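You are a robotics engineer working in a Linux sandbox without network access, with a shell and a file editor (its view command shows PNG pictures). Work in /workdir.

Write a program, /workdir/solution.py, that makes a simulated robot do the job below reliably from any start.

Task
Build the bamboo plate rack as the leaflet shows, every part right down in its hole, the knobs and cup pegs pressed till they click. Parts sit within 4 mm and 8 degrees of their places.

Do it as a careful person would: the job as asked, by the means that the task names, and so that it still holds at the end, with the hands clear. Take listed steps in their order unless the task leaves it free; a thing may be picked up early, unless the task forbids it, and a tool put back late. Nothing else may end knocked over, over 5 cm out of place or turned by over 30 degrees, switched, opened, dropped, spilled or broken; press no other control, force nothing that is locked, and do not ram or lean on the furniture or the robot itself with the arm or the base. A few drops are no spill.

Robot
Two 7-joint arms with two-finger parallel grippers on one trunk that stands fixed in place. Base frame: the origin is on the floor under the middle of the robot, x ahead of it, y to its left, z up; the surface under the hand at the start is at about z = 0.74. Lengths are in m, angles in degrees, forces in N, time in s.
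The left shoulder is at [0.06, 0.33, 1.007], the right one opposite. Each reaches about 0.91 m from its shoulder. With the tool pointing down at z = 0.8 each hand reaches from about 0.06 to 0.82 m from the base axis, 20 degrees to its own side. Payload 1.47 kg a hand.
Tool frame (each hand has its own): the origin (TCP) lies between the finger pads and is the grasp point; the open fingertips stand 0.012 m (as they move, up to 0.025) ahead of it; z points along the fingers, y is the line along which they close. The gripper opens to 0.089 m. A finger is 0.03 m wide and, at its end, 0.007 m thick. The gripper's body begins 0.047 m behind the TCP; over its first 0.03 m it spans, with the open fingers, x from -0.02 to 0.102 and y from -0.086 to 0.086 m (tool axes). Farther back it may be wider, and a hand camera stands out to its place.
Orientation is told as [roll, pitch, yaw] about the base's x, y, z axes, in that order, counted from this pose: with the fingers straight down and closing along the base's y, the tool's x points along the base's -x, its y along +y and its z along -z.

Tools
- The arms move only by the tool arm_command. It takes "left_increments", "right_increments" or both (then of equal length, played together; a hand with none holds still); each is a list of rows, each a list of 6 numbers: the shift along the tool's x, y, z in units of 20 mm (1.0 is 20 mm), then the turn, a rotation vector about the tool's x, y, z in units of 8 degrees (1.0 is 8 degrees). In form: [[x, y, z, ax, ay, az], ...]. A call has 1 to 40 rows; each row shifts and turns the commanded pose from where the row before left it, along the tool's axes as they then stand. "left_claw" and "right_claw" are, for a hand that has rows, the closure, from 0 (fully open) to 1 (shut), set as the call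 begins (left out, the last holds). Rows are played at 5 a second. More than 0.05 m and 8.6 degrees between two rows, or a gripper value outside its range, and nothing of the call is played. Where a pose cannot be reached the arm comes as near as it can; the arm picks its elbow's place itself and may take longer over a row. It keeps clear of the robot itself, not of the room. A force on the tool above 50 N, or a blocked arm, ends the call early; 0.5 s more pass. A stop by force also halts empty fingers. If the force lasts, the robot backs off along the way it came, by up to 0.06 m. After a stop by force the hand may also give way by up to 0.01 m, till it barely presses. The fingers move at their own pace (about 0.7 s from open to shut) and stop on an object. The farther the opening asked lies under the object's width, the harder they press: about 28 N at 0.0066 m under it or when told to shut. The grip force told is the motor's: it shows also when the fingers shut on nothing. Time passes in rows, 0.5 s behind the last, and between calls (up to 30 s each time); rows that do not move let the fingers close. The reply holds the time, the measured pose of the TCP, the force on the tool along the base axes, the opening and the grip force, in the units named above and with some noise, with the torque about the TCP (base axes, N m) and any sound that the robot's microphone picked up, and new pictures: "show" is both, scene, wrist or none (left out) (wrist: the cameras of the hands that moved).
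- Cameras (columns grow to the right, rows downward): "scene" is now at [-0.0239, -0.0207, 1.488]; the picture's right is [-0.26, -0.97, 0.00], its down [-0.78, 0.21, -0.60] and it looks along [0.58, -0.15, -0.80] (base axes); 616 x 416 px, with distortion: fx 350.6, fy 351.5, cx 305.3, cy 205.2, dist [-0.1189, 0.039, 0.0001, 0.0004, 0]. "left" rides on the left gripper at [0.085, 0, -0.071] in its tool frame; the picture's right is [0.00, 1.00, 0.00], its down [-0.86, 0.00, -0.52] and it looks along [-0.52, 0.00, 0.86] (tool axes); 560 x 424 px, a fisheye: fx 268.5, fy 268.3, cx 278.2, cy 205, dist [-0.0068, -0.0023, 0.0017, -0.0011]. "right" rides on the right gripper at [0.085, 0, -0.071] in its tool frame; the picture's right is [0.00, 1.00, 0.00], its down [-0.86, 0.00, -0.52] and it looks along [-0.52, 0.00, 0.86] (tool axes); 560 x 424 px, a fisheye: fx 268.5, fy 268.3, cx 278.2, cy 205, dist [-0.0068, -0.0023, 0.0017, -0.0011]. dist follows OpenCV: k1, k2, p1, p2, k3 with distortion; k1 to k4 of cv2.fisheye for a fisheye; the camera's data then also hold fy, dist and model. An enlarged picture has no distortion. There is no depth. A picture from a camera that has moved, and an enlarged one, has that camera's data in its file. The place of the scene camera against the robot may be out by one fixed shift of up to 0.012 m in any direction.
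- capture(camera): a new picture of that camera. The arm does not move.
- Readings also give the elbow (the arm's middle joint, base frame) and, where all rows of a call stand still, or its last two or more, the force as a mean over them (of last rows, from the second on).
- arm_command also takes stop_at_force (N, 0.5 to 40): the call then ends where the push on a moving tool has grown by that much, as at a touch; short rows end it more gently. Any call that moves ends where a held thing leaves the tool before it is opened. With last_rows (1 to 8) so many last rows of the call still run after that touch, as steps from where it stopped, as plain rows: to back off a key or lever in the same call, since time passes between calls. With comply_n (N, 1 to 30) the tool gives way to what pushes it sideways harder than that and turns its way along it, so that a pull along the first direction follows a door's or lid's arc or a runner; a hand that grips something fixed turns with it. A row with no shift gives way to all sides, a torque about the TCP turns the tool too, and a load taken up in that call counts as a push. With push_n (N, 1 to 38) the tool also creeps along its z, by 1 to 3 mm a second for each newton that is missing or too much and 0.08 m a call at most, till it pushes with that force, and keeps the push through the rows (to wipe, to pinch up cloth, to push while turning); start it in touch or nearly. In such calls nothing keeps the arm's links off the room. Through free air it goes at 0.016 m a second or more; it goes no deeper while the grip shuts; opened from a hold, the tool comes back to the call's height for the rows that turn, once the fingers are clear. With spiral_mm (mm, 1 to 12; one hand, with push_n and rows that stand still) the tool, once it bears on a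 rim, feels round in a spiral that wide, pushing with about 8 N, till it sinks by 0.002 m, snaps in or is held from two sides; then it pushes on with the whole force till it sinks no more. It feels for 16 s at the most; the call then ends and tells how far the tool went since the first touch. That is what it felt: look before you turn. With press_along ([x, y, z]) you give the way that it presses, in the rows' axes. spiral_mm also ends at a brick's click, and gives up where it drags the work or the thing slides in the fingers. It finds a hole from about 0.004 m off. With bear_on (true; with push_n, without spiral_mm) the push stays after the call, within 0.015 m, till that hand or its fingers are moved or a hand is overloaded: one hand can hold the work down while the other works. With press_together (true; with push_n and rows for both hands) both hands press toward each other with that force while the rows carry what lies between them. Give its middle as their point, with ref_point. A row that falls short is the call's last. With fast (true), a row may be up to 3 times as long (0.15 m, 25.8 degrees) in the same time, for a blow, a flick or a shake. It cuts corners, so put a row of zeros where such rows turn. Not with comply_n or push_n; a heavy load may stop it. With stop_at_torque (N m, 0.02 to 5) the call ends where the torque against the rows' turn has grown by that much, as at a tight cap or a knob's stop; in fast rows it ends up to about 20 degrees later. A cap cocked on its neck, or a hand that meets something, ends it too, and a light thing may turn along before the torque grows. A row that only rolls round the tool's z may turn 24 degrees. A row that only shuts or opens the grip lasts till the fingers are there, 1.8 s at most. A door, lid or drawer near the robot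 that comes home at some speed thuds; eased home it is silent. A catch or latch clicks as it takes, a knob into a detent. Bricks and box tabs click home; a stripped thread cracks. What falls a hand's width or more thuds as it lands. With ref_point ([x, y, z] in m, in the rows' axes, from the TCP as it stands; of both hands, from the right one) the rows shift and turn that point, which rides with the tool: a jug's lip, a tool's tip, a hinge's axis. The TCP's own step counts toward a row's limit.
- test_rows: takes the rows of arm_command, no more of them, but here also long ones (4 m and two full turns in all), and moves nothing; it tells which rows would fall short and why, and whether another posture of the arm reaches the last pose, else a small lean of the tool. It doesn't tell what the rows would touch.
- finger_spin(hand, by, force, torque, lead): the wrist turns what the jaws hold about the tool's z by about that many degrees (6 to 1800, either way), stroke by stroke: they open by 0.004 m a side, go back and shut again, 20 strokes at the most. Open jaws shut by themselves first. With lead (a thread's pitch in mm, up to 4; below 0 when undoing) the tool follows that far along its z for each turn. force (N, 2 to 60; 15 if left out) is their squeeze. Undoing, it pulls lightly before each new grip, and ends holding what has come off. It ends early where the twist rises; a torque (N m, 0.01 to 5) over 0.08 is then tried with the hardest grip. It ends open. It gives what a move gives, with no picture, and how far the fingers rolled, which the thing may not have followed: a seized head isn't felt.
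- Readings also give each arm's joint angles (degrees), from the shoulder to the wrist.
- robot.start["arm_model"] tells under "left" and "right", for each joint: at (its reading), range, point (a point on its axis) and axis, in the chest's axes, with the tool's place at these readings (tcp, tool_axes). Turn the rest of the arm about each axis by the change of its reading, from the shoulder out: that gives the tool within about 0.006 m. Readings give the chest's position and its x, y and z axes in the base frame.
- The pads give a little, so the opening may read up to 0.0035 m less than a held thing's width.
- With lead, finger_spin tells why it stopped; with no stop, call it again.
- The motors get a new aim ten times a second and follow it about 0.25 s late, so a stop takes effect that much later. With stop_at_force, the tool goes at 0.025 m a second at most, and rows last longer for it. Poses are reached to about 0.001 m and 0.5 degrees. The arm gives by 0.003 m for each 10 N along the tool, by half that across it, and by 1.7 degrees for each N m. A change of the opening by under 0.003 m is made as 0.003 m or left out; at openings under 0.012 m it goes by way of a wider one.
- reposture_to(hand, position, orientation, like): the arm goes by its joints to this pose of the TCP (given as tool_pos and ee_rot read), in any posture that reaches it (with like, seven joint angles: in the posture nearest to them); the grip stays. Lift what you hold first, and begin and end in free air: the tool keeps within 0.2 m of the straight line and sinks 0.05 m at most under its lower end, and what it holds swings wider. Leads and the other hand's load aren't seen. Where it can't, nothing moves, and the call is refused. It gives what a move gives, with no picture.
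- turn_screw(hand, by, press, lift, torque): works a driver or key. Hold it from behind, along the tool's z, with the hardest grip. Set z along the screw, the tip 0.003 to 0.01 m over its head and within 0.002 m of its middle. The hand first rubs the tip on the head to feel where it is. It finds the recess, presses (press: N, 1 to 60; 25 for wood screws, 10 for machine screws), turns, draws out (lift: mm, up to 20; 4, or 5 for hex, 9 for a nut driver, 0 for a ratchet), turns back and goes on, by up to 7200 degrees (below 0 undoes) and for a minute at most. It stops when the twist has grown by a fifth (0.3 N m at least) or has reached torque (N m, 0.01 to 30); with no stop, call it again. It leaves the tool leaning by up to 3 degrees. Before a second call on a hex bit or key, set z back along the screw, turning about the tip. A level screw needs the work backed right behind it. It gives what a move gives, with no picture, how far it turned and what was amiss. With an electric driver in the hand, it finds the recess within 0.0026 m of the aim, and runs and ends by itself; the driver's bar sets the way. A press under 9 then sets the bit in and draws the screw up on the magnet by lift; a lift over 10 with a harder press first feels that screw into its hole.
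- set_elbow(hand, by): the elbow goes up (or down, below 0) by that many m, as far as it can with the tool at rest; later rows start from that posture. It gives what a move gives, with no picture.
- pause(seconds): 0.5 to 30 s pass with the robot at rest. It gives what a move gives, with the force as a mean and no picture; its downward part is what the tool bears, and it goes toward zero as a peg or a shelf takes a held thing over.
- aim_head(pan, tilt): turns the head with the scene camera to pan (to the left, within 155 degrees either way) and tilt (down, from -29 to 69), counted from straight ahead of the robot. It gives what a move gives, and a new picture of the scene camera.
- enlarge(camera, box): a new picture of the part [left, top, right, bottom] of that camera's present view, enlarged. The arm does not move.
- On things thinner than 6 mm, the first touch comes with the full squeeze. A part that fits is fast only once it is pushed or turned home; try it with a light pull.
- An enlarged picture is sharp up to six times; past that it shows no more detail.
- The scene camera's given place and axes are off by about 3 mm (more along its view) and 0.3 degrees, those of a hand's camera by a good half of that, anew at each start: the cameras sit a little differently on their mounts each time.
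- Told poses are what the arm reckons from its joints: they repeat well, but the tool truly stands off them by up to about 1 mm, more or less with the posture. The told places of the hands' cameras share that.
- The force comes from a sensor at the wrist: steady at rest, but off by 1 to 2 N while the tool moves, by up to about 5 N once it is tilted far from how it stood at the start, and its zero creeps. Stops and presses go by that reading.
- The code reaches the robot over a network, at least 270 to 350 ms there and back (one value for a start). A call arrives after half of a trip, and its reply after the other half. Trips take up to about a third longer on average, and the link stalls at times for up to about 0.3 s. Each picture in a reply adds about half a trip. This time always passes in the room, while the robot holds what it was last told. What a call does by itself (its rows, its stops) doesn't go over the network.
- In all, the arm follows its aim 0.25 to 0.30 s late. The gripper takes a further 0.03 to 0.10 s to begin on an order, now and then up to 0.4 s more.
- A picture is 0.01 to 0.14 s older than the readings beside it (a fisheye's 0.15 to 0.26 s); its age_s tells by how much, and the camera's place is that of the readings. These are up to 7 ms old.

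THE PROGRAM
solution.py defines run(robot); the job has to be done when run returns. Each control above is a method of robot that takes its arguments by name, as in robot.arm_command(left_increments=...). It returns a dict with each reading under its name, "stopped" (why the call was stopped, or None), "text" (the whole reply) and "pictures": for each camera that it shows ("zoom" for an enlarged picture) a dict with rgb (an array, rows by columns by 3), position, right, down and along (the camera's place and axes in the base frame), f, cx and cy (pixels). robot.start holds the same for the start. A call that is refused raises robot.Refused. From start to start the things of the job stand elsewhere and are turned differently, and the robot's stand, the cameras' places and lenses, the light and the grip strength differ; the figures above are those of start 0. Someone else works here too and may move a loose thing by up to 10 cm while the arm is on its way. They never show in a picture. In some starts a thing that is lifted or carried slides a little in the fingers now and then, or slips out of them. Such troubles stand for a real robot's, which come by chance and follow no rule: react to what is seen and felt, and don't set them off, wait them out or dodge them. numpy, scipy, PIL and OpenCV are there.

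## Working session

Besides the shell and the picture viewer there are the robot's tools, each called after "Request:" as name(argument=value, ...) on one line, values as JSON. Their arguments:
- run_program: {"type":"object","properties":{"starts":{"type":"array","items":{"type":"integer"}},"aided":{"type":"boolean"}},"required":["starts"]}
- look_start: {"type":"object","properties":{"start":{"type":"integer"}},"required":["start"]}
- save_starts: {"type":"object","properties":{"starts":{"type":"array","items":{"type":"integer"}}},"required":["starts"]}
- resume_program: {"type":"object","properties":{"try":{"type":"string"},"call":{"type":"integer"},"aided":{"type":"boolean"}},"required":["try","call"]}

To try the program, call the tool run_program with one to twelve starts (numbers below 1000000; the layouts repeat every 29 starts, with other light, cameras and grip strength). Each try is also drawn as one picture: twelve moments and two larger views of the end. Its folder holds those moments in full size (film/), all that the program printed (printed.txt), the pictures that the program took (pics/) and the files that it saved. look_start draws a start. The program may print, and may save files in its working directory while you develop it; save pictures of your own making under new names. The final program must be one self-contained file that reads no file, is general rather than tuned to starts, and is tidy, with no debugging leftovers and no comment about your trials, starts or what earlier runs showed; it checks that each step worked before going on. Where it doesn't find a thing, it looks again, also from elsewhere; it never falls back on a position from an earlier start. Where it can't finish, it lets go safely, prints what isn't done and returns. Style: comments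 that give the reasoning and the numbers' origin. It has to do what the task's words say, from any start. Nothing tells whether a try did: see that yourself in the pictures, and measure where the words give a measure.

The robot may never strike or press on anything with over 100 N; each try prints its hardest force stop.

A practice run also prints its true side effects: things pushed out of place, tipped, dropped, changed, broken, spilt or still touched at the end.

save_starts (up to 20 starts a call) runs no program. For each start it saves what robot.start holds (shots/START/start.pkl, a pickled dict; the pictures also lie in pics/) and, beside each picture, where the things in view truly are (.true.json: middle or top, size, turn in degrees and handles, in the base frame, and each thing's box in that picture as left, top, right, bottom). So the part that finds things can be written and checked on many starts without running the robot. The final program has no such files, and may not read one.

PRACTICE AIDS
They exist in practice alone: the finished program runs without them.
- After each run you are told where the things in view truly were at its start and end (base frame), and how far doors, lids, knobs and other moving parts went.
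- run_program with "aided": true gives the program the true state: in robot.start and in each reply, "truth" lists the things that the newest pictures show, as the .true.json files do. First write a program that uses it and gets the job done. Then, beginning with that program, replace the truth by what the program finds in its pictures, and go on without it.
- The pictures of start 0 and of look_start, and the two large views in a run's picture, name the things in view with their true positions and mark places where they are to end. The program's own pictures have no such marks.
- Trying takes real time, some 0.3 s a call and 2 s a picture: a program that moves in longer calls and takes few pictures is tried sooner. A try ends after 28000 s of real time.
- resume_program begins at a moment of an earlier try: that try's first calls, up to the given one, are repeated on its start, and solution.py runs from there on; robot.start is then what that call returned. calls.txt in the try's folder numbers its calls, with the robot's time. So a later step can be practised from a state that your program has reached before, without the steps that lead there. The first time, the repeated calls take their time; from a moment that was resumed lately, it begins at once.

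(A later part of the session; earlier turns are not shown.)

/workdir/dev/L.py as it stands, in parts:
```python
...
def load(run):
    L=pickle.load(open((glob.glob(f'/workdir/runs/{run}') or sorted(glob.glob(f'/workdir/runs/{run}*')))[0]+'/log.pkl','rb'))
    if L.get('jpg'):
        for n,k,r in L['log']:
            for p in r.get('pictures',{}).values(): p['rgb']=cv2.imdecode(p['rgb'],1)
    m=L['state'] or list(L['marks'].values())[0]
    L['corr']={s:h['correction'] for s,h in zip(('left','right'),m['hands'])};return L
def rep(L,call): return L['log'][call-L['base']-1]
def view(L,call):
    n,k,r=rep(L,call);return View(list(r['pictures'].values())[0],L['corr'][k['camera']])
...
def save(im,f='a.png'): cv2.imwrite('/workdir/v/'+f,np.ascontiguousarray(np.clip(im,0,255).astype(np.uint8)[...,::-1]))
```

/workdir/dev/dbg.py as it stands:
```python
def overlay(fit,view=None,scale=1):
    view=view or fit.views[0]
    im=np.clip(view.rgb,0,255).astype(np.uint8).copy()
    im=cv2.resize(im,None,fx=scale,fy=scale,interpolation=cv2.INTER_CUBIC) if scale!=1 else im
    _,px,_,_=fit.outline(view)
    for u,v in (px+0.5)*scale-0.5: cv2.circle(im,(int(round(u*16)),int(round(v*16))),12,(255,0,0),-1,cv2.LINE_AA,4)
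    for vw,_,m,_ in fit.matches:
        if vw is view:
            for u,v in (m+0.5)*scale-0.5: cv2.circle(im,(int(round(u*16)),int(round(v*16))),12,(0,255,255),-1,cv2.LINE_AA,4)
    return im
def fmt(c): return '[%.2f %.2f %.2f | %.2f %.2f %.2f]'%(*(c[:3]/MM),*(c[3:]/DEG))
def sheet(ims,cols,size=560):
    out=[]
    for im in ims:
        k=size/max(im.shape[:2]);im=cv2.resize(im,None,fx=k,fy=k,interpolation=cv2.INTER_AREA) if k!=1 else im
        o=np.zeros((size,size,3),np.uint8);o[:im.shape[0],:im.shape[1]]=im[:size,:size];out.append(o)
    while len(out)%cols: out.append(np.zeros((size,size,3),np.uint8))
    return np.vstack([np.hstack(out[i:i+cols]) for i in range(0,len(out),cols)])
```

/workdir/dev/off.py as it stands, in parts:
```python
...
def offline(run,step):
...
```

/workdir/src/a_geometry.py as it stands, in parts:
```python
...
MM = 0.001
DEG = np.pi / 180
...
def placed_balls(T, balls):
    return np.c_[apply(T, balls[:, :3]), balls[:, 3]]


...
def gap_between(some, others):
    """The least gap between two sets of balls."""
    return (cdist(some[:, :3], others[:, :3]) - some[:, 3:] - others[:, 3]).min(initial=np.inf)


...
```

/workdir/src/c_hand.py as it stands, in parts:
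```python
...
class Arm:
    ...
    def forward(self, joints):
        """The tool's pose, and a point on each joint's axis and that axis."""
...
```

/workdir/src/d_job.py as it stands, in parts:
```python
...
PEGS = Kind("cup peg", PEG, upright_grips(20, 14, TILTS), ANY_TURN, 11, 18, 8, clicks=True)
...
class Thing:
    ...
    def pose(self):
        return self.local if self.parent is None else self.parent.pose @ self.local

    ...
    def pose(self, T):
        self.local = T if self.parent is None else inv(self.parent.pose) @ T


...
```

View /workdir/v/b.png

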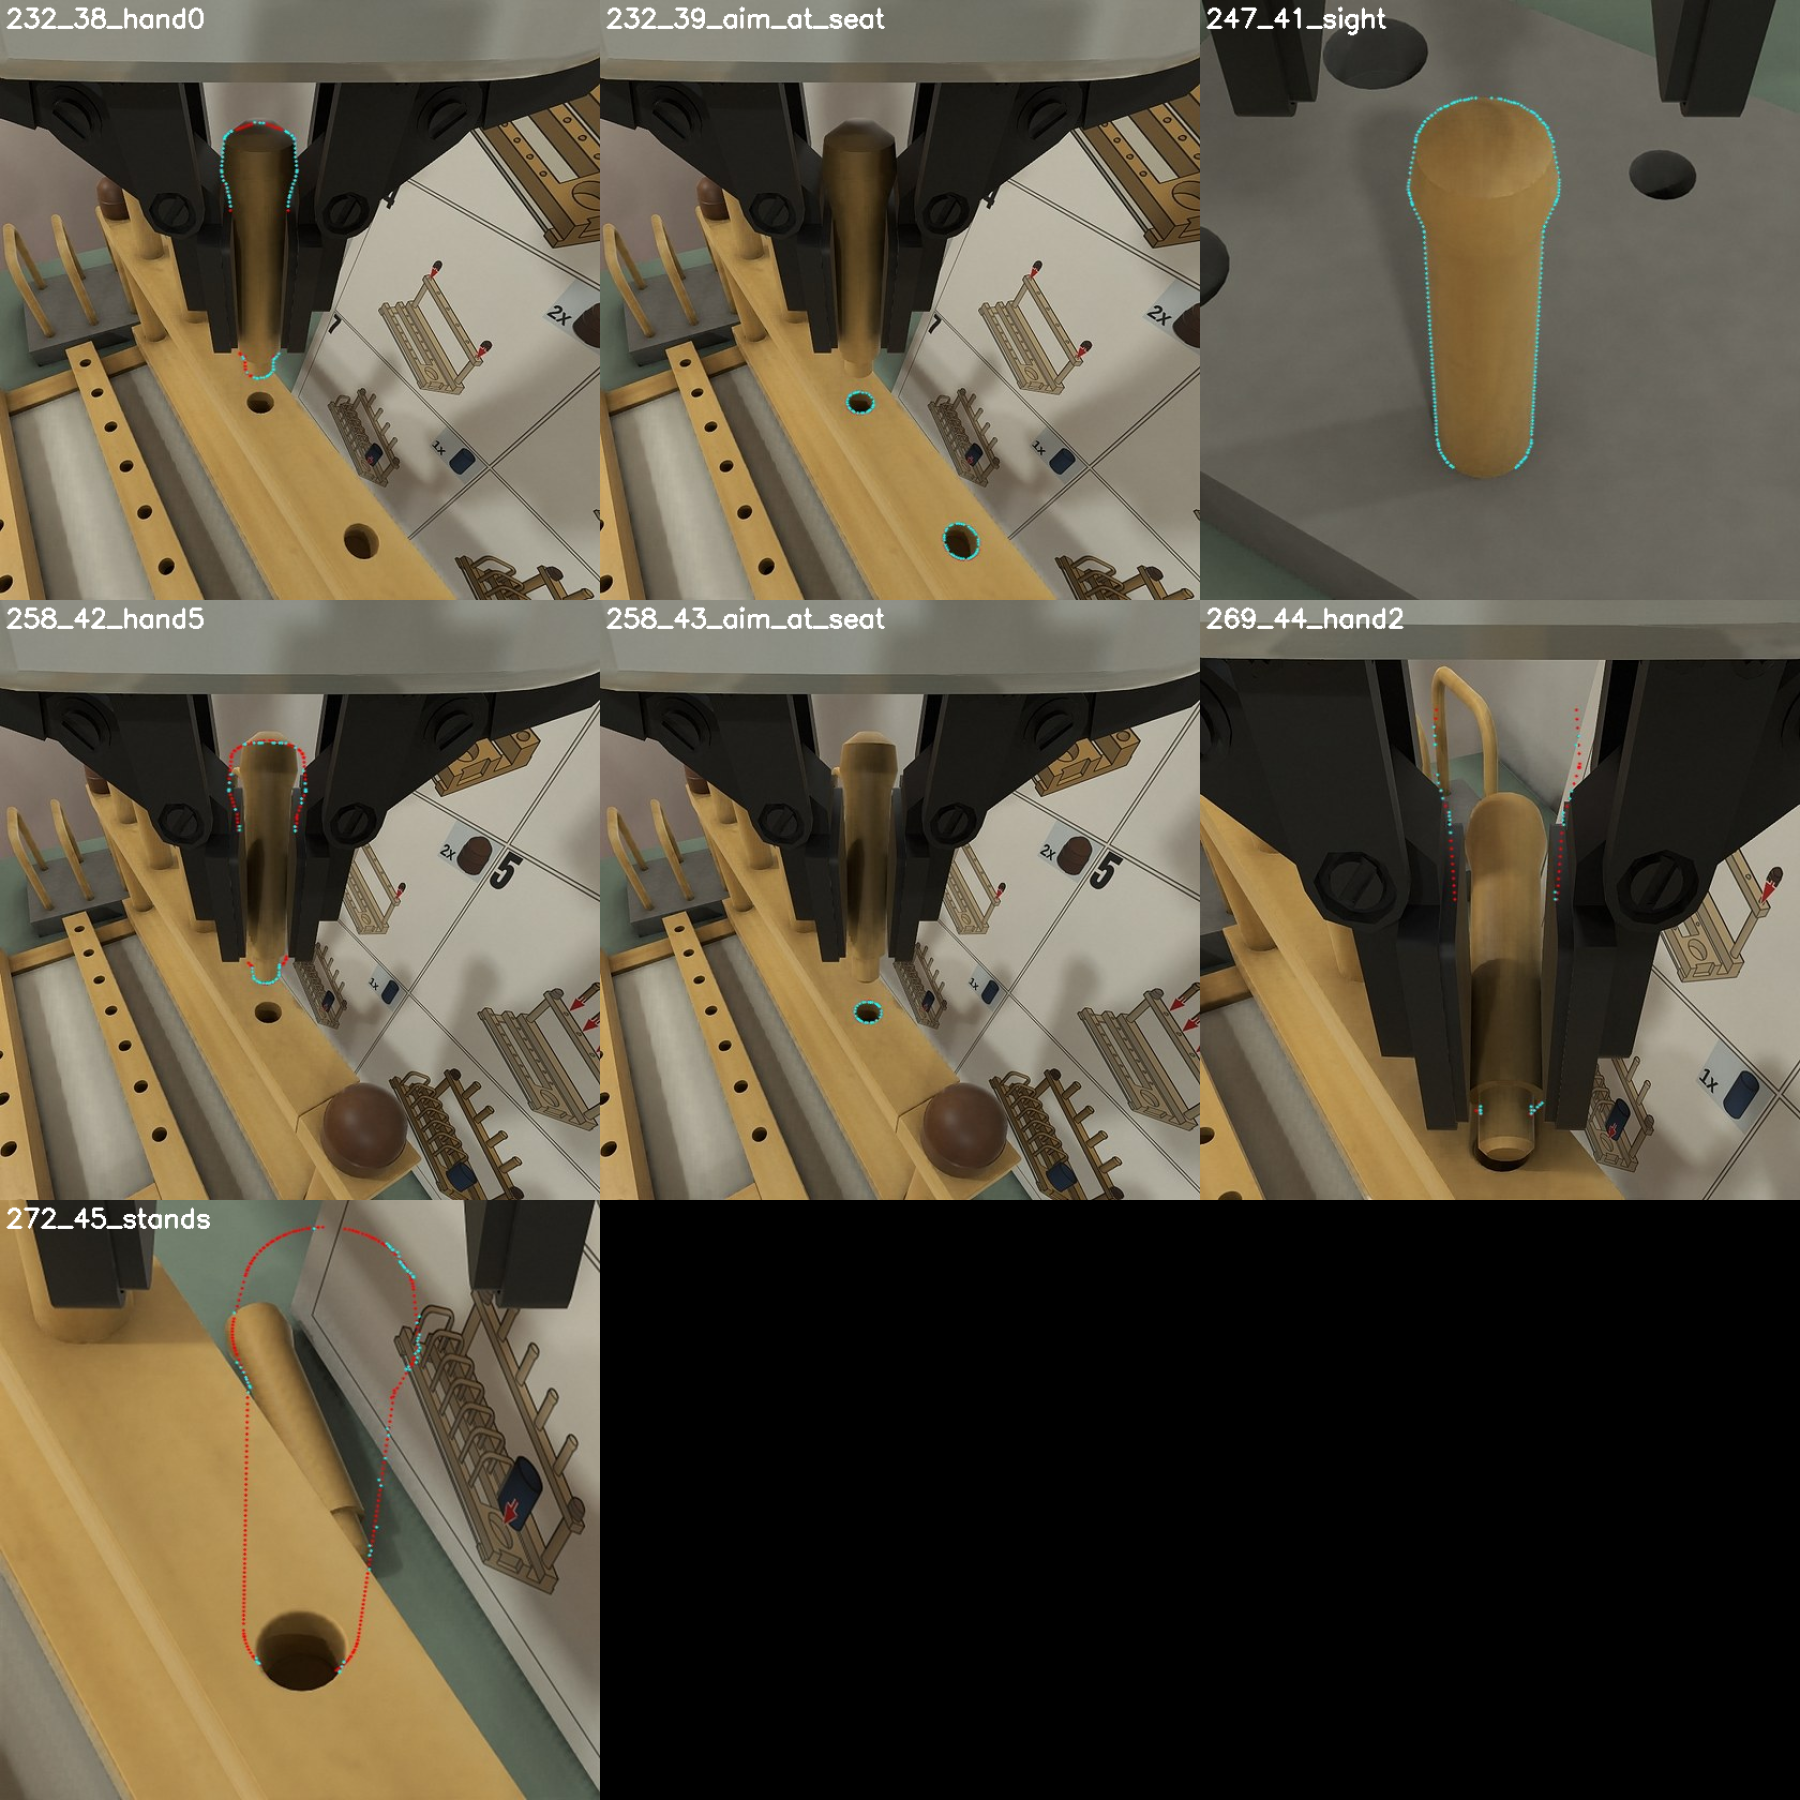

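```bash
cd /workdir && cat dev/off.py dev/L.py dev/wrap.py build.py; d=$(ls -d runs/038_start37*); grep -E "^(25[0-7]|22[3-9]) " $d/trace.txt | cut -c1-250
```

```text
# offline job at a mark of a run
exec(open('/workdir/dev/L.py').read())
DROPS={};UNTIL=99;BASE=0;STATE='';exec(open('/workdir/dev/wrap.py').read())
class Rb: pass
def offline(run,step):
    L=pickle.load(open(sorted(glob.glob(f'/workdir/runs/{run}*'))[0]+'/log.pkl','rb'));m=L['marks'][step]
    r=Rb();r.start=dict(L['start']);r.start['pictures']={h:dict(d['lens'],rgb=np.zeros((2,2,3))) for h,d in zip(('left','right'),m['hands'])}
    j=Job(r);j.SEATS=j.seats();restore(j,m)
    for h in j.hands:
        rs=[x[2] for x in L['log'][:max(m['call']-L['base'],0)] if h.side+'_tool_pos' in x[2]]
        if rs: h.reply=rs[-1]
    return j
import pickle,json,time,sys,glob
exec(''.join(open(f).read() for f in sorted(glob.glob('/workdir/src/*.py')))+open('/workdir/dev/dbg.py').read())
def load(run):
    L=pickle.load(open((glob.glob(f'/workdir/runs/{run}') or sorted(glob.glob(f'/workdir/runs/{run}*')))[0]+'/log.pkl','rb'))
    if L.get('jpg'):
        for n,k,r in L['log']:
            for p in r.get('pictures',{}).values(): p['rgb']=cv2.imdecode(p['rgb'],1)
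    m=L['state'] or list(L['marks'].values())[0]
    L['corr']={s:h['correction'] for s,h in zip(('left','right'),m['hands'])};return L
def rep(L,call): return L['log'][call-L['base']-1]
def view(L,call):
    n,k,r=rep(L,call);return View(list(r['pictures'].values())[0],L['corr'][k['camera']])
def now(L,call,side):
    r=rep(L,call)[2];a=np.array(r[side+'_ee_rot'])*DEG;return tool(*r[side+'_tool_pos'],a[2],-a[1],a[0])
def save(im,f='a.png'): cv2.imwrite('/workdir/v/'+f,np.ascontiguousarray(np.clip(im,0,255).astype(np.uint8)[...,::-1]))


# ---- development harness (not part of the final program) ----
import pickle, re, os, base64, zlib, sys, traceback
class Logged:
    def __init__(self, robot):
        self.robot, self.start, self.log = robot, robot.start, []
        self.Refused = robot.Refused; self.held = []; self.hands = []
        self.trace = open('trace.txt', 'w')
    def note(self, *a):
        print(*a, file=self.trace, flush=True)
    def __getattr__(self, name):
        def call(**k):
            r = getattr(self.robot, name)(**k)
            self.log.append((name, k, r)); self.held.append([None if h.load is None else (h.load.kind.name, h.held) for h in self.hands])
            side = 'left' if 'left_increments' in k or k.get('hand') == 'left' or k.get('camera') == 'left' else 'right'
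            extra = [l for l in r['text'].split('\n') if not re.match(r'(left_|right_|time_s|chest|head pan|\w+ joints allow)', l)]
            o = {a: b for a, b in k.items() if not a.endswith('increments') and a not in ('position', 'orientation', 'like', 'hand')}
            if name in ('arm_command', 'reposture_to', 'pause', 'set_elbow'):
                self.note('%d t=%.1f %s n=%d' % (len(self.log) + BASE, r['time_s'], side[0], len(k.get(side + '_increments', []))), r[side + '_tool_pos'], r[side + '_ee_rot'], 'F', r[side + '_force'], 'w', r[side + '_width'], r[side + '_gripper_force'],
                          {a[-8:]: (round(b, 2) if isinstance(b, float) else b) for a, b in o.items()}, 'J', r[side + '_joint angles'], re.sub(r'the force on the tool changed.*?got', '', ' '.join(extra))[:260])
            else:
                self.note(len(self.log) + BASE, name, o, ' '.join(extra)[:200] if name == 'test_rows' else '')
            return r
        return call
def overlay(fit,view=None,scale=1):
    view=view or fit.views[-1]
    im=np.clip(view.rgb,0,255).astype(np.uint8).copy()
    im=cv2.resize(im,None,fx=scale,fy=scale,interpolation=cv2.INTER_CUBIC) if scale!=1 else im
    _,px,_,_=fit.outline(view)
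    for u,v in (px+0.5)*scale-0.5: cv2.circle(im,(int(round(u*16)),int(round(v*16))),12,(255,0,0),-1,cv2.LINE_AA,4)
    for vw,_,m,_ in fit.matches:
        if vw is view:
            for u,v in (m+0.5)*scale-0.5: cv2.circle(im,(int(round(u*16)),int(round(v*16))),12,(0,255,255),-1,cv2.LINE_AA,4)
    return im
def fmt(c): return '[%.2f %.2f %.2f | %.2f %.2f %.2f]'%(*(c[:3]/MM),*(c[3:]/DEG))
KINDS = {k.name: k for k in (POSTS, PEGS, KNOBS, POTS, RAILS, HOOPS)}
def snapshot(job):
    def thing(t):
        d = {k: v for k, v in t.__dict__.items() if k not in ('balls', 'finder', 'misses')}
        d['kind'] = t.kind and t.kind.name; d['parent'] = None if t.parent is None else job.things.index(t.parent)
        if t.kind: d['seat'] = next((i for i, s in enumerate(job.SEATS) if s is t.seat), None)
        return d
    return dict(ground=job.ground, things=[thing(t) for t in job.things], hands=[dict(aim=h.aim, correction=h.correction, claw=h.claw, lens=h.lens, mount=h.mount) for h in job.hands])
def restore(job, s):
    job.add = lambda thing, views: (setattr(thing, "local", pose(*np.random.rand(3))), job.things.append(thing)); job.wide_views = lambda *a: []
    for h in job.hands: h.swing = lambda *a: None
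    job.survey(); del job.add, job.wide_views
    for h in job.hands: del h.swing
    for t, d in zip(job.things, s['things']):
        t.local = d['local']; t.parent = None if d['parent'] is None else job.things[d['parent']]
        if t.kind:
            t.astray = d.get('astray', False); t.sunk = d['sunk']; t.seat = job.SEATS[d['seat']] if d.get('seat') is not None else (job.SEATS[0]._replace() if d.get('seated') else None)
    for h, d in zip(job.hands, s['hands']): h.__dict__.update(d)
    job.ground = s['ground'] if 'ground' in s else ConvexHull(np.vstack([apply(t.pose, t.balls[:, :3])[:, :2] for t in job.things if t is not job.leaflet])).equations
plain_run = run
def some_drops(*sets):
    def choose(robot):
        rng = np.random.default_rng(int(abs(robot.start['right_tool_pos'][1]) * 1e4) + sets[0][0])
        return {k: rng.uniform(0.1, 0.9) for k in sets[rng.integers(len(sets))]}
    return choose
def lift_drops(*sets):
    def choose(robot):
        rng = np.random.default_rng(int(abs(robot.start['right_tool_pos'][1]) * 1e4) + sets[0][0])
        return {k: -rng.uniform(0.2, 1) for k in sets[rng.integers(len(sets))]}
    return choose
def run(robot):
    import time
    global Job
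    state = pickle.loads(zlib.decompress(base64.b64decode(STATE))) if STATE else None
    if state: robot.start['pictures'] = {h: dict(d['lens'], rgb=np.zeros((2, 2, 3))) for h, d in zip(('left', 'right'), state['hands'])}
    if state: robot.start['arm_model'] = state['arm_model']
    R = Logged(robot); marks = {}; count = [0]; stats = []; falls = []; drops = dict(DROPS(robot) if callable(DROPS) else DROPS)
    init = Fit.__init__
    def show(self, who, t=0):
        count[0] += 1; name = 'fit_%03d_%d_%s' % (len(R.log) + BASE, count[0], who)
        R.note('   ', name, self.shape.look, fmt(self.change), 'sup %.2f sw %.2f n=%d' % (self.support, self.swell / MM, sum(len(m[1]) for m in self.matches)))
        cv2.imwrite(name + '.jpg', overlay(self)[::-1, ::-1, ::-1], [cv2.IMWRITE_JPEG_QUALITY, 88])
    recent = []
    def logged_fit(self, *a, **k):
        init(self, *a, **k); f = sys._getframe(1); who = f.f_code.co_name
        if who.startswith('<'): who = f.f_back.f_code.co_name
        if who in ('fit_in_hand', 'fit_fallen'): recent.append(self)
        else: show(self, who)
        if who == 'stands' and self.support < 0.55: print('  stands %.2f' % self.support)
    Fit.__init__ = logged_fit
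    arrive, spiral, press = Hand.arrive, Hand.spiral, Hand.press
    def logged_arrive(self, g):
        m = untwist(inv(g) @ self.now)
        if np.linalg.norm(m[:3]) > 1.2 * MM: R.note('      miss', fmt(m))
        arrive(self, g)
    def logged_spiral(self, w):
        z, t = self.now[2, 3], self.reply['time_s']; spiral(self, w)
        stats.append('sp%s%.0f/%.0fs' % (self.load.name[-4:] if self.load else '', (z - self.now[2, 3]) / MM, self.reply['time_s'] - t))
    Hand.arrive, Hand.spiral = logged_arrive, logged_spiral
    Plain = Job
    class Dev(Plain):
        def __init__(self, robot):
            Plain.__init__(self, robot); R.hands = self.hands; self.SEATS = Plain.seats(self)
        def seats(self): return self.SEATS
        def survey(self):
            if state and not hasattr(self, 'restoring'):
                self.restoring = True; restore(self, state)
                if 'slip' in state:
                    h, kind, held, at = state['slip']
                    for hand in self.hands: hand.aim = hand.now
                    part = min((t for t in self.things if t.name == kind and t.seat is None), key=lambda t: np.linalg.norm(t.pose[:2, 3] - at[:2]))
                    part.come_loose(self.hands[h].now @ held); self.hands[h].claw = 1.0; self.find_fallen(part)
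            else: Plain.survey(self)
        def fit_in_hand(self, hand, views, floor=0.0):
            old = hand.held; del recent[:]; Plain.fit_in_hand(self, hand, views, floor)
            T = views[-1].told @ inv(hand.mount); k = int(np.argmin([np.abs(f.pose - T @ hand.held).max() for f in recent]))
            show(recent[k], 'hand%d' % k); mid = [0, 0, hand.load.kind.shape.height / 2]
            d = (apply(hand.held, mid) - apply(old, mid)) / MM; R.note('      held change', np.round(d, 1), 'plain sup %.2f' % recent[0].support)
            if np.abs(d).max() > 2.5: stats.append('slid%s%s' % (hand.load.name[-4:], str(np.round(d).astype(int).tolist()).replace(' ', '')))
        def fit_fallen(self, part, views, region):
            del recent[:]; best = Plain.fit_fallen(self, part, views, region); mid = [0, 0, part.kind.shape.height / 2]
            def d(f): return '%s lean %.0f c%s s%.2f' % (np.round(apply(f.pose, mid), 4).tolist(), lean_of(f.pose) / DEG, [int(100 * f.contrast(v)) for v in views], f.support)
            R.note('   fallen', recent.index(best), d(best))
            near = sorted(R.log[-1][2].get('truth') or [], key=lambda t: np.linalg.norm(t['centre'] - apply(best.pose, mid)))[:1]
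            R.note('   truth', [(t['name'], t['centre'], t['tilt']) for t in near])
            ims = []
            for v in views:
                u, w = np.clip(v.project(apply(best.pose, mid)), 0, 559).astype(int); h = 280 if part.kind is RAILS else 130
                ims.append(cv2.resize(np.pad(overlay(best, v), ((h, h), (h, h), (0, 0)))[w:w + 2 * h, u:u + 2 * h], (400, 400)))
            cv2.imwrite('fallen_%03d.jpg' % (len(R.log) + BASE), np.hstack(ims)[..., ::-1])
            falls.append(dict(call=len(R.log) + BASE, state=snapshot(self), part=self.things.index(part), region=region, pose=best.pose))
            stats.append('f%s%.0f' % (part.name[-4:], lean_of(best.pose) / DEG) if best.support > 0.65 else 'f?')
            return best
        def plan_righting(self, part, seat):
            found = Plain.plan_righting(self, part, seat)
            if not found: return R.note('   righting: none')
            plan, stop = found
            R.note('   righting', plan.hand.side, 'cost %.1f' % plan.cost, 'lean at take %.0f' % (lean_of(part.pose @ plan.turn @ plan.grip.pose @ inv(tool())) / DEG), 'stop', np.round(stop[:3, 3], 3), '%.0f' % (lean_of(stop) / DEG))
            return plan, stop
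        def aim_at_seat(self, hand, seat, turn):
            share = drops.pop(next(i for i, s in enumerate(self.SEATS) if s is seat), None)
            if share is not None:
                goal = moved(seat.parent.pose @ seat.local @ turn @ inv(hand.held), z=seat.kind.depth + seat.kind.hover + 25 * MM)
                other = self.left if hand is self.right else self.right
                if np.linalg.norm((other.aim - self.rest(other))[:3, 3]) > 0.02: self.go(other, self.rest(other))
                stops = self.route(hand, goal, hand.opening)
                if share < 0:
                    hand.move(moved(hand.aim, z=-share * (stops[0][0] - hand.aim)[2, 3] + MM)); self.dropping(hand, [STILL] * 3, 6)
                hand.move(stops[0][0])
                at = share * (len(stops) - 1); i = min(int(at), len(stops) - 2)
                for stop in stops[1:i + 1]: hand.swing(*stop)
                joints = stops[i][1] + (at - i) * (stops[i + 1][1] - stops[i][1]); hand.swing(hand.arm.forward(joints)[0], joints)
                self.dropping(hand, hand.rows([moved(hand.aim, *(stops[i + 1][0] - stops[i][0])[:3, 3] * 0.1)], 20 * MM) + [STILL] * 2, 12)
            if getattr(self, 'last', None) is seat: stats.append('again' + seat.kind.name[-4:])
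            self.last = seat; Plain.aim_at_seat(self, hand, seat, turn)
        def dropping(self, hand, rows, by):
            R.arm_command(**{hand.side + '_increments': rows, hand.side + '_claw': 1 - (hand.width + by * MM) / WIDE_OPEN})
            hand.play([STILL] * 3)
        def push_home(self, part):
            if part.kind is not KNOBS: stats.append('push' + part.name[-4:])
            Plain.push_home(self, part)
        def find_again(self, thing, near=True):
            old = thing.pose; found = Plain.find_again(self, thing, near); print('  found', found, thing.name, np.round((thing.pose - old)[:2, 3] / MM)); return found
        def persist(self, action, *a, **kw):
            if kw: return Plain.persist(self, action, *a, **kw)
            if action.__name__ == 'calibrate':
                if not state:
                    Plain.persist(self, action, *a); R.note('correction', a[0].side, fmt(untwist(a[0].correction)))
                return
            k = next(i for i, s in enumerate(self.SEATS) if s is a[0])
            if state and k < state['step']: return
            marks[k] = dict(snapshot(self), call=len(R.log) + BASE, step=k)
            if k >= UNTIL: return
            R.note('==== step', k, a[0].kind.name, 'call', len(R.log) + BASE)
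            dropped = k in drops; n = len(stats)
            try:
                Plain.persist(self, action, *a)
                if dropped: stats.append('OK%d' % k)
            except Trouble as e:
                if not dropped or k < 3: raise
                stats.append('LOST%d' % k); print('  lost:', e)
                for h in self.hands:
                    if h.load: self.put_back(h)
                for t in self.things:
                    if t.astray: t.astray, t.seat, t.pose = False, self.SEATS[0]._replace(), moved(t.pose, z=-5 * (bottom(t.pose, t.balls) > 0.79))
    Job = Dev; tinit = Trouble.__init__
    def logged_trouble(self, *a):
        tinit(self, *a); R.note('!!!! TROUBLE', a[0])
        if 'truth' in robot.start: R.capture(camera='scene')
    Trouble.__init__ = logged_trouble
    globals()['print'] = lambda *a, **k: None if str(a[0]).startswith('Trying') and DROPS else __import__('builtins').print(*a, **k)
    try:
        plain_run(R)
    except Exception:
        print(traceback.format_exc().strip().split('\n')[-1][-200:]); R.note(traceback.format_exc())
    finally:
        print(' '.join(stats), 't=%.0f' % max(h.reply['time_s'] for h in R.hands))
        Fit.__init__, Hand.arrive, Hand.spiral, Job, Trouble.__init__ = init, arrive, spiral, Plain, tinit
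        for n, k, r in R.log:
            for p in r.get('pictures', {}).values(): p['rgb'] = cv2.imencode('.jpg', np.asarray(p['rgb'], np.uint8), [cv2.IMWRITE_JPEG_QUALITY, 96])[1]
        pickle.dump(dict(start=robot.start, log=R.log, held=R.held, marks=marks, falls=falls, base=BASE, state=state, jpg=True), open('log.pkl', 'wb'))
"""build.py [until] [run step] -> development solution.py;  build.py final -> the plain program"""
import sys,pickle,base64,zlib,glob
src=''.join(open(f).read() for f in sorted(glob.glob('/workdir/src/*.py')))
a=sys.argv[1:]
if a[:1]==['final']:
    open('/workdir/solution.py','w').write(src);sys.exit()
until=int(a[0]) if a else 99;state='';base=0
if len(a)>1:
    run=sorted(glob.glob(f'/workdir/runs/{a[1]}*'))[0]
    L=pickle.load(open(run+'/log.pkl','rb'));m=L['marks'][int(a[2])];base=m['call'];m['arm_model']=L['start'].get('arm_model') or pickle.load(open('/workdir/shots/0/start.pkl','rb'))['arm_model']
    if 'ground' not in m:
        exec(open('/workdir/dev/off.py').read(),g:={});m['ground']=g['offline'](a[1],min(L['marks'])).ground
    slip=int(__import__('os').environ.get('SLIP',0))
    if slip:
        import numpy as np
        i=slip-L['base']-1
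        while not any(L['held'][i]): i-=1
        h=0 if L['held'][i][0] else 1;kind,held=L['held'][i][h];side=('left','right')[h]
        while L['held'][i-1][h]: i-=1
        m['slip']=(h,kind,held,L['log'][i-1][2][side+'_tool_pos']);base=slip
    state=base64.b64encode(zlib.compress(pickle.dumps(m))).decode();print('resume',run.split('/')[-1],'call',base)
open('/workdir/solution.py','w').write(src+f'\nUNTIL={until}\nBASE={base}\nSTATE={state!r}\n'+open('/workdir/dev/wrap.py').read()+f'\nDROPS={__import__("os").environ.get("DROPS","{}")}\n')
223 t=485.0 r n=13 [0.5184, -0.3542, 0.7953] [0.1, -8.0, -53.9] F [-0.2, 0.4, -0.3] w 0.0316 0.0 {'at_force': 5, 'ght_claw': 0.64} J [3.5, 12.4, -5.0, 135.3, -11.2, 27.8, -117.7] 
224 t=486.9 r n=3 [0.5186, -0.3542, 0.7954] [0.2, -8.1, -53.9] F [-0.3, 0.4, 0.1] w 0.014 28.5 {'ght_claw': 1.0} J [3.5, 12.4, -5.0, 135.2, -11.2, 27.8, -117.7] 
225 t=488.8 r n=5 [0.5191, -0.3547, 0.8216] [0.2, -8.1, -53.9] F [-0.2, 0.2, 0.0] w 0.014 27.9 {'ght_claw': 1.0} J [3.3, 8.7, -4.6, 134.6, -10.6, 32.1, -118.7] 
226 t=490.8 r n=2 [0.519, -0.3543, 0.8803] [0.1, -8.0, -53.8] F [-0.9, 0.1, -0.6] w 0.014 28.5 {'ght_claw': 1.0} J [3.2, 1.6, -4.0, 131.8, -9.3, 42.0, -120.3] 
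227 t=494.6 r n=0 [0.4599, -0.207, 0.9278] [1.0, 5.6, -175.9] F [-0.6, 0.1, 0.0] w 0.014 28.4 {} J [15.8, -10.6, 2.2, 136.5, -2.5, 48.9, 15.5] 
228 t=498.2 r n=0 [0.5763, -0.03, 0.9733] [0.0, -8.1, 63.7] F [-0.4, 0.2, -0.1] w 0.014 28.8 {} J [31.0, 19.3, -2.9, 92.8, 6.4, 61.4, 141.9] 
229 t=499.8 r n=3 [0.5762, -0.0301, 0.9734] [0.0, -8.1, 63.8] F [-0.3, 0.3, -0.3] w 0.014 28.1 {'ght_claw': 1.0} J [31.0, 19.3, -2.9, 92.8, 6.4, 61.5, 141.8] 
250 t=543.9 r n=3 [0.514, -0.2945, 0.7953] [-0.1, -7.9, -54.0] F [-0.5, 0.4, -0.1] w 0.014 28.2 {'ght_claw': 1.0} J [9.5, 12.2, -3.3, 135.0, -12.5, 29.6, -108.9] 
251 t=545.9 r n=5 [0.5132, -0.2943, 0.8213] [0.0, -7.9, -54.0] F [-0.5, 0.2, -0.3] w 0.014 27.7 {'ght_claw': 1.0} J [9.3, 8.5, -2.8, 134.5, -11.6, 33.7, -110.0] 
252 t=547.3 r n=1 [0.5137, -0.2952, 0.8406] [-0.1, -7.8, -54.0] F [-0.5, 0.6, -0.2] w 0.014 28.0 {'ght_claw': 1.0} J [9.2, 6.0, -2.6, 133.7, -11.0, 37.0, -110.8] 
253 t=550.9 r n=0 [0.4461, -0.2028, 0.9037] [1.3, 4.8, -176.4] F [-0.6, 0.6, -0.2] w 0.014 27.4 {} J [18.1, -10.1, 1.2, 140.1, -3.3, 45.8, 17.9] 
254 t=554.3 r n=0 [0.5811, -0.0905, 0.9729] [0.2, -8.1, 64.0] F [-0.6, 0.4, 0.0] w 0.014 28.3 {} J [22.3, 15.2, 0.5, 98.4, 6.1, 60.6, 136.0] 
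255 t=555.8 r n=3 [0.581, -0.0906, 0.9729] [0.2, -8.1, 64.1] F [-0.4, 0.2, 0.0] w 0.014 28.0 {'ght_claw': 1.0} J [22.3, 15.1, 0.5, 98.5, 6.1, 60.6, 135.9] 
256 enlarge {'camera': 'right', 'box': [120, 86, 420, 386]} 
257 t=557.9 r n=3 [0.5804, -0.0911, 0.9478] [0.2, -8.1, 64.1] F [-0.5, 0.2, -0.1] w 0.014 27.8 {'ght_claw': 1.0} J [22.3, 16.1, 0.6, 101.3, 6.3, 56.8, 135.5] 
```

```bash
cd /workdir && cat > /tmp/p37.py <<'E'
exec(open('/workdir/dev/off.py').read())
L=load('038_start37');j=offline('038_start37',8);h=j.right
held=L['held'][252-1][1][1]
peg=[t for t in j.things if t.kind is PEGS and t.seat is None][0]
load_=placed_balls(held,peg.balls)
J=lambda c:np.array(rep(L,c)[2]['right_joint angles'])*DEG
for a,b in((252,253),(253,254)):
    for s in np.linspace(0,1,13):
        T=h.arm.forward(J(a)+s*(J(b)-J(a)))[0]
        own=placed_balls(T,load_)
        g=sorted((gap_between(own,placed_balls(t.pose,t.balls)),t.name) for t in j.things if t is not peg)[:2]
        print(a,round(s,2),np.round(T[:3,3],3),'foot',np.round((T@held)[:3,3],3),[(round(x/MM),n) for x,n in g])
for t in j.things: print(t.name,np.round(t.pose[:3,3],3))
ims=[view(L,c).rgb[::-1,::-1] for c in (230,256,258)]
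save(np.hstack(ims))
E
python3 /tmp/p37.py
```

```text
252 0.0 [ 0.514 -0.295  0.841] foot [ 0.513 -0.294  0.795] [(31, 'peg stand'), (116, 'frame')]
252 0.08 [ 0.51  -0.287  0.847] foot [ 0.51  -0.284  0.801] [(36, 'peg stand'), (109, 'frame')]
252 0.17 [ 0.505 -0.278  0.853] foot [ 0.507 -0.275  0.807] [(42, 'peg stand'), (103, 'frame')]
252 0.25 [ 0.5   -0.27   0.858] foot [ 0.503 -0.266  0.812] [(50, 'peg stand'), (98, 'frame')]
252 0.33 [ 0.495 -0.262  0.864] foot [ 0.5   -0.258  0.818] [(58, 'peg stand'), (95, 'frame')]
252 0.42 [ 0.49  -0.254  0.869] foot [ 0.496 -0.25   0.824] [(66, 'peg stand'), (91, 'frame')]
252 0.5 [ 0.484 -0.246  0.874] foot [ 0.491 -0.242  0.829] [(75, 'peg stand'), (88, 'frame')]
252 0.58 [ 0.478 -0.238  0.88 ] foot [ 0.487 -0.235  0.835] [(83, 'peg stand'), (86, 'frame')]
252 0.67 [ 0.472 -0.231  0.885] foot [ 0.482 -0.228  0.84 ] [(85, 'frame'), (92, 'peg stand')]
252 0.75 [ 0.466 -0.224  0.89 ] foot [ 0.476 -0.221  0.845] [(85, 'frame'), (100, 'peg stand')]
252 0.83 [ 0.46  -0.217  0.894] foot [ 0.471 -0.215  0.85 ] [(86, 'frame'), (108, 'peg stand')]
252 0.92 [ 0.453 -0.21   0.899] foot [ 0.464 -0.209  0.854] [(87, 'frame'), (114, 'cup rail')]
252 1.0 [ 0.446 -0.203  0.904] foot [ 0.458 -0.203  0.859] [(88, 'frame'), (117, 'cup rail')]
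253 0.0 [ 0.446 -0.203  0.904] foot [ 0.458 -0.203  0.859] [(88, 'frame'), (117, 'cup rail')]
253 0.08 [ 0.459 -0.194  0.911] foot [ 0.471 -0.196  0.866] [(94, 'frame'), (102, 'cup rail')]
253 0.17 [ 0.472 -0.186  0.918] foot [ 0.483 -0.188  0.873] [(88, 'cup rail'), (91, 'knob')]
253 0.25 [ 0.485 -0.177  0.925] foot [ 0.495 -0.179  0.88 ] [(75, 'cup rail'), (77, 'knob')]
253 0.33 [ 0.497 -0.168  0.931] foot [ 0.507 -0.171  0.887] [(63, 'cup rail'), (64, 'knob')]
253 0.42 [ 0.509 -0.158  0.938] foot [ 0.518 -0.162  0.893] [(51, 'knob'), (53, 'cup rail')]
253 0.5 [ 0.52  -0.149  0.944] foot [ 0.528 -0.153  0.898] [(40, 'knob'), (45, 'cup rail')]
253 0.58 [ 0.531 -0.139  0.949] foot [ 0.538 -0.144  0.904] [(31, 'knob'), (39, 'cup rail')]
253 0.67 [ 0.542 -0.13   0.955] foot [ 0.547 -0.134  0.909] [(26, 'knob'), (35, 'cup rail')]
253 0.75 [ 0.553 -0.12   0.96 ] foot [ 0.556 -0.124  0.914] [(26, 'knob'), (34, 'cup rail')]
253 0.83 [ 0.563 -0.11   0.964] foot [ 0.565 -0.113  0.919] [(31, 'knob'), (35, 'cup rail')]
253 0.92 [ 0.572 -0.1    0.969] foot [ 0.573 -0.103  0.923] [(38, 'cup rail'), (39, 'knob')]
253 1.0 [ 0.581 -0.091  0.973] foot [ 0.581 -0.092  0.927] [(42, 'cup rail'), (45, 'cup peg')]
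frame [ 0.502 -0.004  0.776]
leaflet [ 0.656 -0.148  0.74 ]
cup rail [0.574 0.001 0.868]
hoop stand [0.596 0.248 0.74 ]
hoop [0.476 0.252 0.744]
hoop [0.516 0.251 0.744]
hoop [0.556 0.249 0.744]
hoop [0.596 0.248 0.744]
hoop [0.636 0.247 0.744]
hoop [0.676 0.245 0.744]
hoop [0.716 0.244 0.744]
peg stand [ 0.515 -0.324  0.74 ]
post [0.563 0.147 0.759]
post [ 0.582 -0.151  0.758]
cup peg [0.572 0.032 0.873]
cup peg [0.567 0.094 0.873]
cup peg [ 0.512 -0.294  0.749]
cup peg [ 0.576 -0.03   0.873]
knob [ 0.584 -0.149  0.884]
knob [0.564 0.15  0.884]
pot [ 0.488 -0.476  0.74 ]
```

View /workdir/v/a.png

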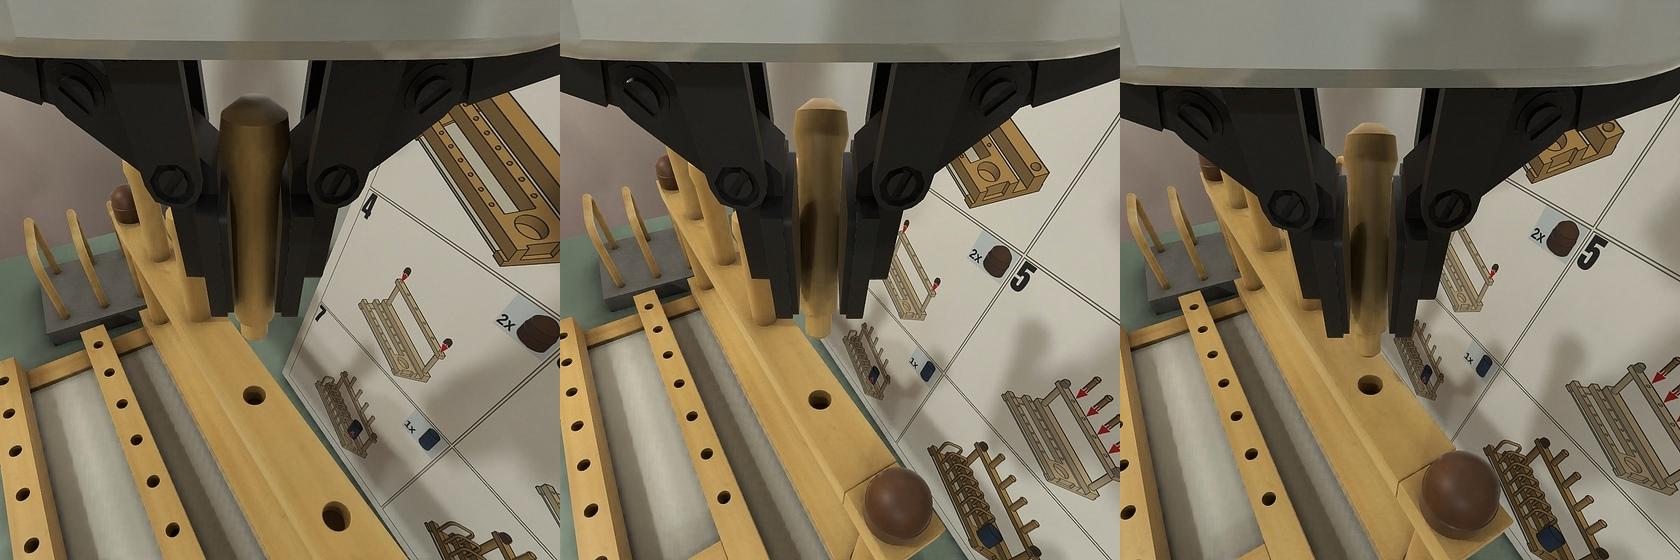

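```bash
cd /workdir && ls runs | cut -c1-3 | uniq | tr '\n' ' '; echo; for d in runs/0[2-3]*; do grep -H -A1 "_hand[0-9]" $d/trace.txt 2>/dev/null | grep "_hand" | awk -v d=$d '{s=$0; sub(/.*fit_/,"fit_",s); gsub(/[][|]/," ",s); split(s,a," "); if (a[10]<0.62 || a[7]>3 || a[7]<-3 || a[5]>2.5|| a[5]<-2.5 || a[1] !~ /hand0/) print d, s}'; done | cut -c6-130 | tail -70
```

```text
002 003 004 005 006 007 008 009 010 011 012 013 014 015 016 017 018 019 020 021 022 023 024 025 026 027 028 030 031 032 033 034 035 036 037 038 
035_start13 fit_254_32_hand6 knob  -0.91 -0.05 -4.35   -0.11 -2.97 -0.01  sup 0.55 sw -0.20 n=111
035_start13 fit_260_33_hand7 knob  -1.29 -0.02 -6.25   0.15 -2.37 0.01  sup 0.55 sw -0.13 n=171
035_start13 fit_265_35_hand6 knob  -0.43 0.10 -5.81   0.42 -1.08 0.04  sup 0.57 sw 0.17 n=126
035_start13 fit_273_36_hand0 knob  0.05 -0.01 -0.03   -0.16 0.02 -0.03  sup 0.56 sw 0.18 n=137
035_start13 fit_276_38_hand5 knob  0.05 0.09 -3.37   -0.38 0.40 -0.03  sup 0.56 sw 0.22 n=116
035_start13 fit_281_39_hand4 knob  0.24 -0.18 -0.07   -0.20 0.64 -0.02  sup 0.54 sw 0.05 n=131
035_start13 fit_286_41_hand0 knob  -0.13 0.11 -0.18   -0.16 -0.02 -0.02  sup 0.53 sw 0.16 n=109
035_start13 fit_292_42_hand0 knob  0.13 -0.10 0.06   -0.01 0.05 -0.00  sup 0.54 sw 0.11 n=129
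035_start13 fit_297_44_hand0 knob  -0.09 0.10 -0.16   -0.11 -0.01 -0.01  sup 0.56 sw 0.19 n=116
035_start13 fit_521_73_hand4 wood  2.05 0.53 -2.60   0.39 -0.43 0.21  sup 0.78 sw -0.02 n=286
035_start13 fit_603_86_hand3 wood  1.36 0.67 0.10   -0.55 -0.47 0.02  sup 0.91 sw -0.01 n=284
035_start13 fit_682_99_hand4 pot  0.43 0.03 -0.82   -0.08 -0.04 0.01  sup 0.89 sw 0.12 n=498
035_start16 fit_137_23_hand6 knob  -0.71 0.12 -5.10   0.17 -2.82 0.00  sup 0.97 sw -0.01 n=212
035_start16 fit_436_58_hand1 wood  1.67 -0.69 4.72   0.45 -0.24 0.19  sup 0.80 sw -0.05 n=271
035_start16 fit_519_71_hand3 wood  2.50 -0.63 -0.76   0.14 -0.48 -0.04  sup 0.91 sw -0.02 n=321
035_start19 fit_180_23_hand7 knob  -0.54 0.00 -6.77   0.09 -2.78 0.00  sup 0.71 sw 0.15 n=133
035_start19 fit_230_29_hand3 knob  1.05 0.35 3.36   -0.22 2.50 0.10  sup 0.76 sw 0.24 n=150
035_start19 fit_470_51_hand6 wood  -1.25 -0.53 -3.25   2.41 -0.87 -0.21  sup 0.16 sw 0.09 n=76
035_start19 fit_612_69_hand1 wood  1.39 -0.28 4.82   1.16 -0.61 0.19  sup 0.89 sw 0.01 n=302
035_start2 fit_135_23_hand6 knob  -0.67 0.01 -5.18   -0.09 -2.93 0.01  sup 0.96 sw -0.03 n=183
035_start2 fit_187_29_hand3 knob  0.88 0.10 2.01   0.01 -1.61 0.00  sup 0.73 sw 0.19 n=158
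035_start2 fit_484_65_hand4 wood  4.32 -0.32 -2.64   -2.29 0.19 0.00  sup 0.75 sw 0.03 n=296
035_start5 fit_051_8_hand5 wood  -0.18 -0.02 -1.64   -0.20 0.30 0.02  sup 0.94 sw 0.04 n=242
035_start5 fit_110_17_hand6 hole  0.43 0.12 -2.02   -0.23 -0.02 -0.03  sup 0.98 sw -0.14 n=221
035_start5 fit_133_23_hand6 knob  -0.79 0.10 -5.01   0.09 -3.78 -0.01  sup 1.00 sw -0.06 n=96
035_start5 fit_186_29_hand6 knob  -0.56 0.01 -4.73   -0.08 -3.58 0.00  sup 1.00 sw 0.05 n=98
035_start5 fit_385_50_hand3 wood  4.93 1.17 0.97   -1.96 0.17 -0.30  sup 0.65 sw 0.07 n=306
035_start5 fit_438_58_hand1 wood  0.17 0.65 4.53   1.99 -0.13 0.04  sup 0.81 sw -0.02 n=239
035_start5 fit_479_63_hand4 wood  3.72 1.19 -1.73   -2.18 -0.00 -0.44  sup 0.73 sw 0.07 n=336
035_start5 fit_588_76_hand1 wood  1.07 1.06 5.85   -0.49 -0.16 0.04  sup 0.93 sw -0.04 n=337
035_start7 fit_092_13_hand6 wood  -0.56 0.09 -4.33   0.34 -0.20 0.00  sup 0.90 sw 0.01 n=226
035_start7 fit_157_24_hand2 knob  0.26 -0.03 5.28   0.12 -2.46 0.00  sup 0.93 sw -0.16 n=214
035_start7 fit_189_29_hand3 knob  0.98 0.33 1.97   -0.08 -5.27 0.08  sup 0.77 sw 0.26 n=116
035_start7 fit_296_41_hand0 wood  0.28 0.12 -0.19   -0.03 0.38 0.02  sup 0.50 sw 0.04 n=92
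035_start7 fit_392_54_hand3 wood  -4.32 -0.16 -5.57   3.35 -2.06 0.43  sup 0.90 sw -0.23 n=252
035_start7 fit_480_67_hand1 wood  1.84 0.21 5.29   0.06 -0.35 0.15  sup 0.90 sw -0.06 n=328
036_start13 fit_157_4_hand5 knob  0.41 0.05 -2.31   -0.13 1.85 0.03  sup 0.62 sw 0.32 n=109
037_start13 fit_216_5_hand6 knob  -0.63 0.03 -4.80   -0.01 -4.00 0.00  sup 0.80 sw -0.03 n=148
037_start13 fit_253_10_hand6 knob  -0.69 -0.01 -5.13   -0.01 -2.43 0.00  sup 0.84 sw -0.02 n=151
038_start29 fit_113_22_hand6 knob  -0.53 0.04 -4.97   0.17 -3.88 0.00  sup 0.83 sw 0.01 n=175
038_start30 fit_114_22_hand6 knob  -0.50 0.03 -5.03   0.16 -3.76 -0.01  sup 0.95 sw 0.03 n=140
038_start30 fit_145_27_hand6 knob  -0.67 -0.15 -5.43   0.00 -2.13 -0.01  sup 0.87 sw 0.04 n=136
038_start30 fit_251_42_hand0 wood  0.15 -0.13 -0.45   -0.07 0.73 0.00  sup 0.48 sw -0.08 n=93
038_start31 fit_136_23_hand6 knob  -0.66 0.11 -4.93   0.11 -1.26 -0.01  sup 0.83 sw 0.05 n=125
038_start31 fit_167_28_hand5 knob  -0.27 -0.02 -2.50   -0.19 -4.34 0.01  sup 0.92 sw 0.00 n=144
038_start32 fit_093_16_hand0 hole  -0.01 0.58 2.55   -0.08 -0.11 -0.02  sup 0.97 sw -0.11 n=218
038_start32 fit_115_22_hand6 knob  -0.52 0.10 -5.00   0.18 -3.54 -0.02  sup 0.95 sw 0.02 n=129
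038_start32 fit_147_25_hand4 knob  -0.52 0.58 0.57   0.50 -1.43 0.00  sup 0.94 sw -0.14 n=263
038_start32 fit_150_27_hand6 knob  -0.65 0.09 -5.12   -0.12 -1.50 -0.00  sup 0.92 sw 0.02 n=141
038_start32 fit_306_50_hand1 wood  0.12 -0.27 4.59   1.73 -0.13 0.11  sup 0.82 sw -0.05 n=278
038_start32 fit_369_62_hand3 wood  0.06 -0.08 -0.80   1.05 -0.61 0.19  sup 0.64 sw -0.02 n=196
038_start32 fit_409_70_hand2 wood  0.70 0.90 5.73   -2.42 -1.85 1.62  sup 0.74 sw -0.00 n=231
038_start32 fit_418_72_hand2 wood  0.05 -0.94 2.86   6.40 -6.57 2.40  sup 0.80 sw -0.05 n=304
038_start34 fit_109_20_hand6 knob  -1.50 0.27 -6.71   0.01 2.06 0.01  sup 0.84 sw -0.25 n=184
038_start34 fit_388_66_hand2 wood  -0.24 -0.54 2.76   0.28 -0.43 0.06  sup 0.90 sw -0.00 n=291
038_start35 fit_113_22_hand6 knob  -0.99 -0.08 -5.79   -0.27 -3.12 0.03  sup 0.89 sw -0.08 n=151
038_start35 fit_145_25_hand7 knob  -1.52 0.59 -8.19   0.07 -0.75 0.00  sup 0.98 sw -0.05 n=276
038_start35 fit_435_70_hand5 wood  0.00 0.24 -9.24   -1.35 -0.28 -0.05  sup 0.96 sw -0.01 n=322
038_start36 fit_051_8_hand4 wood  -0.46 0.13 3.41   0.21 1.28 -0.05  sup 0.95 sw 0.16 n=356
038_start36 fit_084_12_hand6 wood  2.41 0.04 -1.44   -0.09 2.07 0.00  sup 0.83 sw -0.20 n=225
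038_start36 fit_091_14_hand4 wood  -1.63 -0.00 0.80   0.14 -1.69 -0.00  sup 0.91 sw -0.04 n=248
038_start36 fit_198_31_hand3 knob  0.28 0.08 1.34   0.08 -7.30 -0.01  sup 0.93 sw 0.04 n=153
038_start37 fit_116_22_hand6 knob  -0.53 0.11 -4.95   0.08 -3.43 -0.00  sup 0.97 sw 0.06 n=113
038_start37 fit_150_27_hand6 knob  -0.57 0.05 -4.92   0.20 -3.28 0.00  sup 0.96 sw 0.00 n=135
038_start37 fit_258_42_hand5 wood  -0.51 0.33 -3.20   -0.35 -4.58 0.04  sup 0.50 sw -0.16 n=101
038_start37 fit_269_44_hand2 wood  -0.12 -0.08 -1.39   0.22 -0.55 -0.01  sup 0.51 sw -0.04 n=33
038_start38 fit_052_8_hand4 wood  0.11 0.04 1.46   -0.11 0.40 0.00  sup 0.88 sw 0.02 n=214
038_start38 fit_117_22_hand6 knob  -0.52 -0.01 -4.96   -0.03 -3.71 -0.00  sup 0.94 sw -0.01 n=196
038_start39 fit_116_22_hand5 knob  0.20 0.08 -2.47   0.01 2.00 -0.00  sup 0.72 sw 0.18 n=164
038_start39 fit_164_28_hand6 knob  -0.62 0.02 -4.88   0.07 -3.62 -0.00  sup 0.87 sw -0.02 n=149
```

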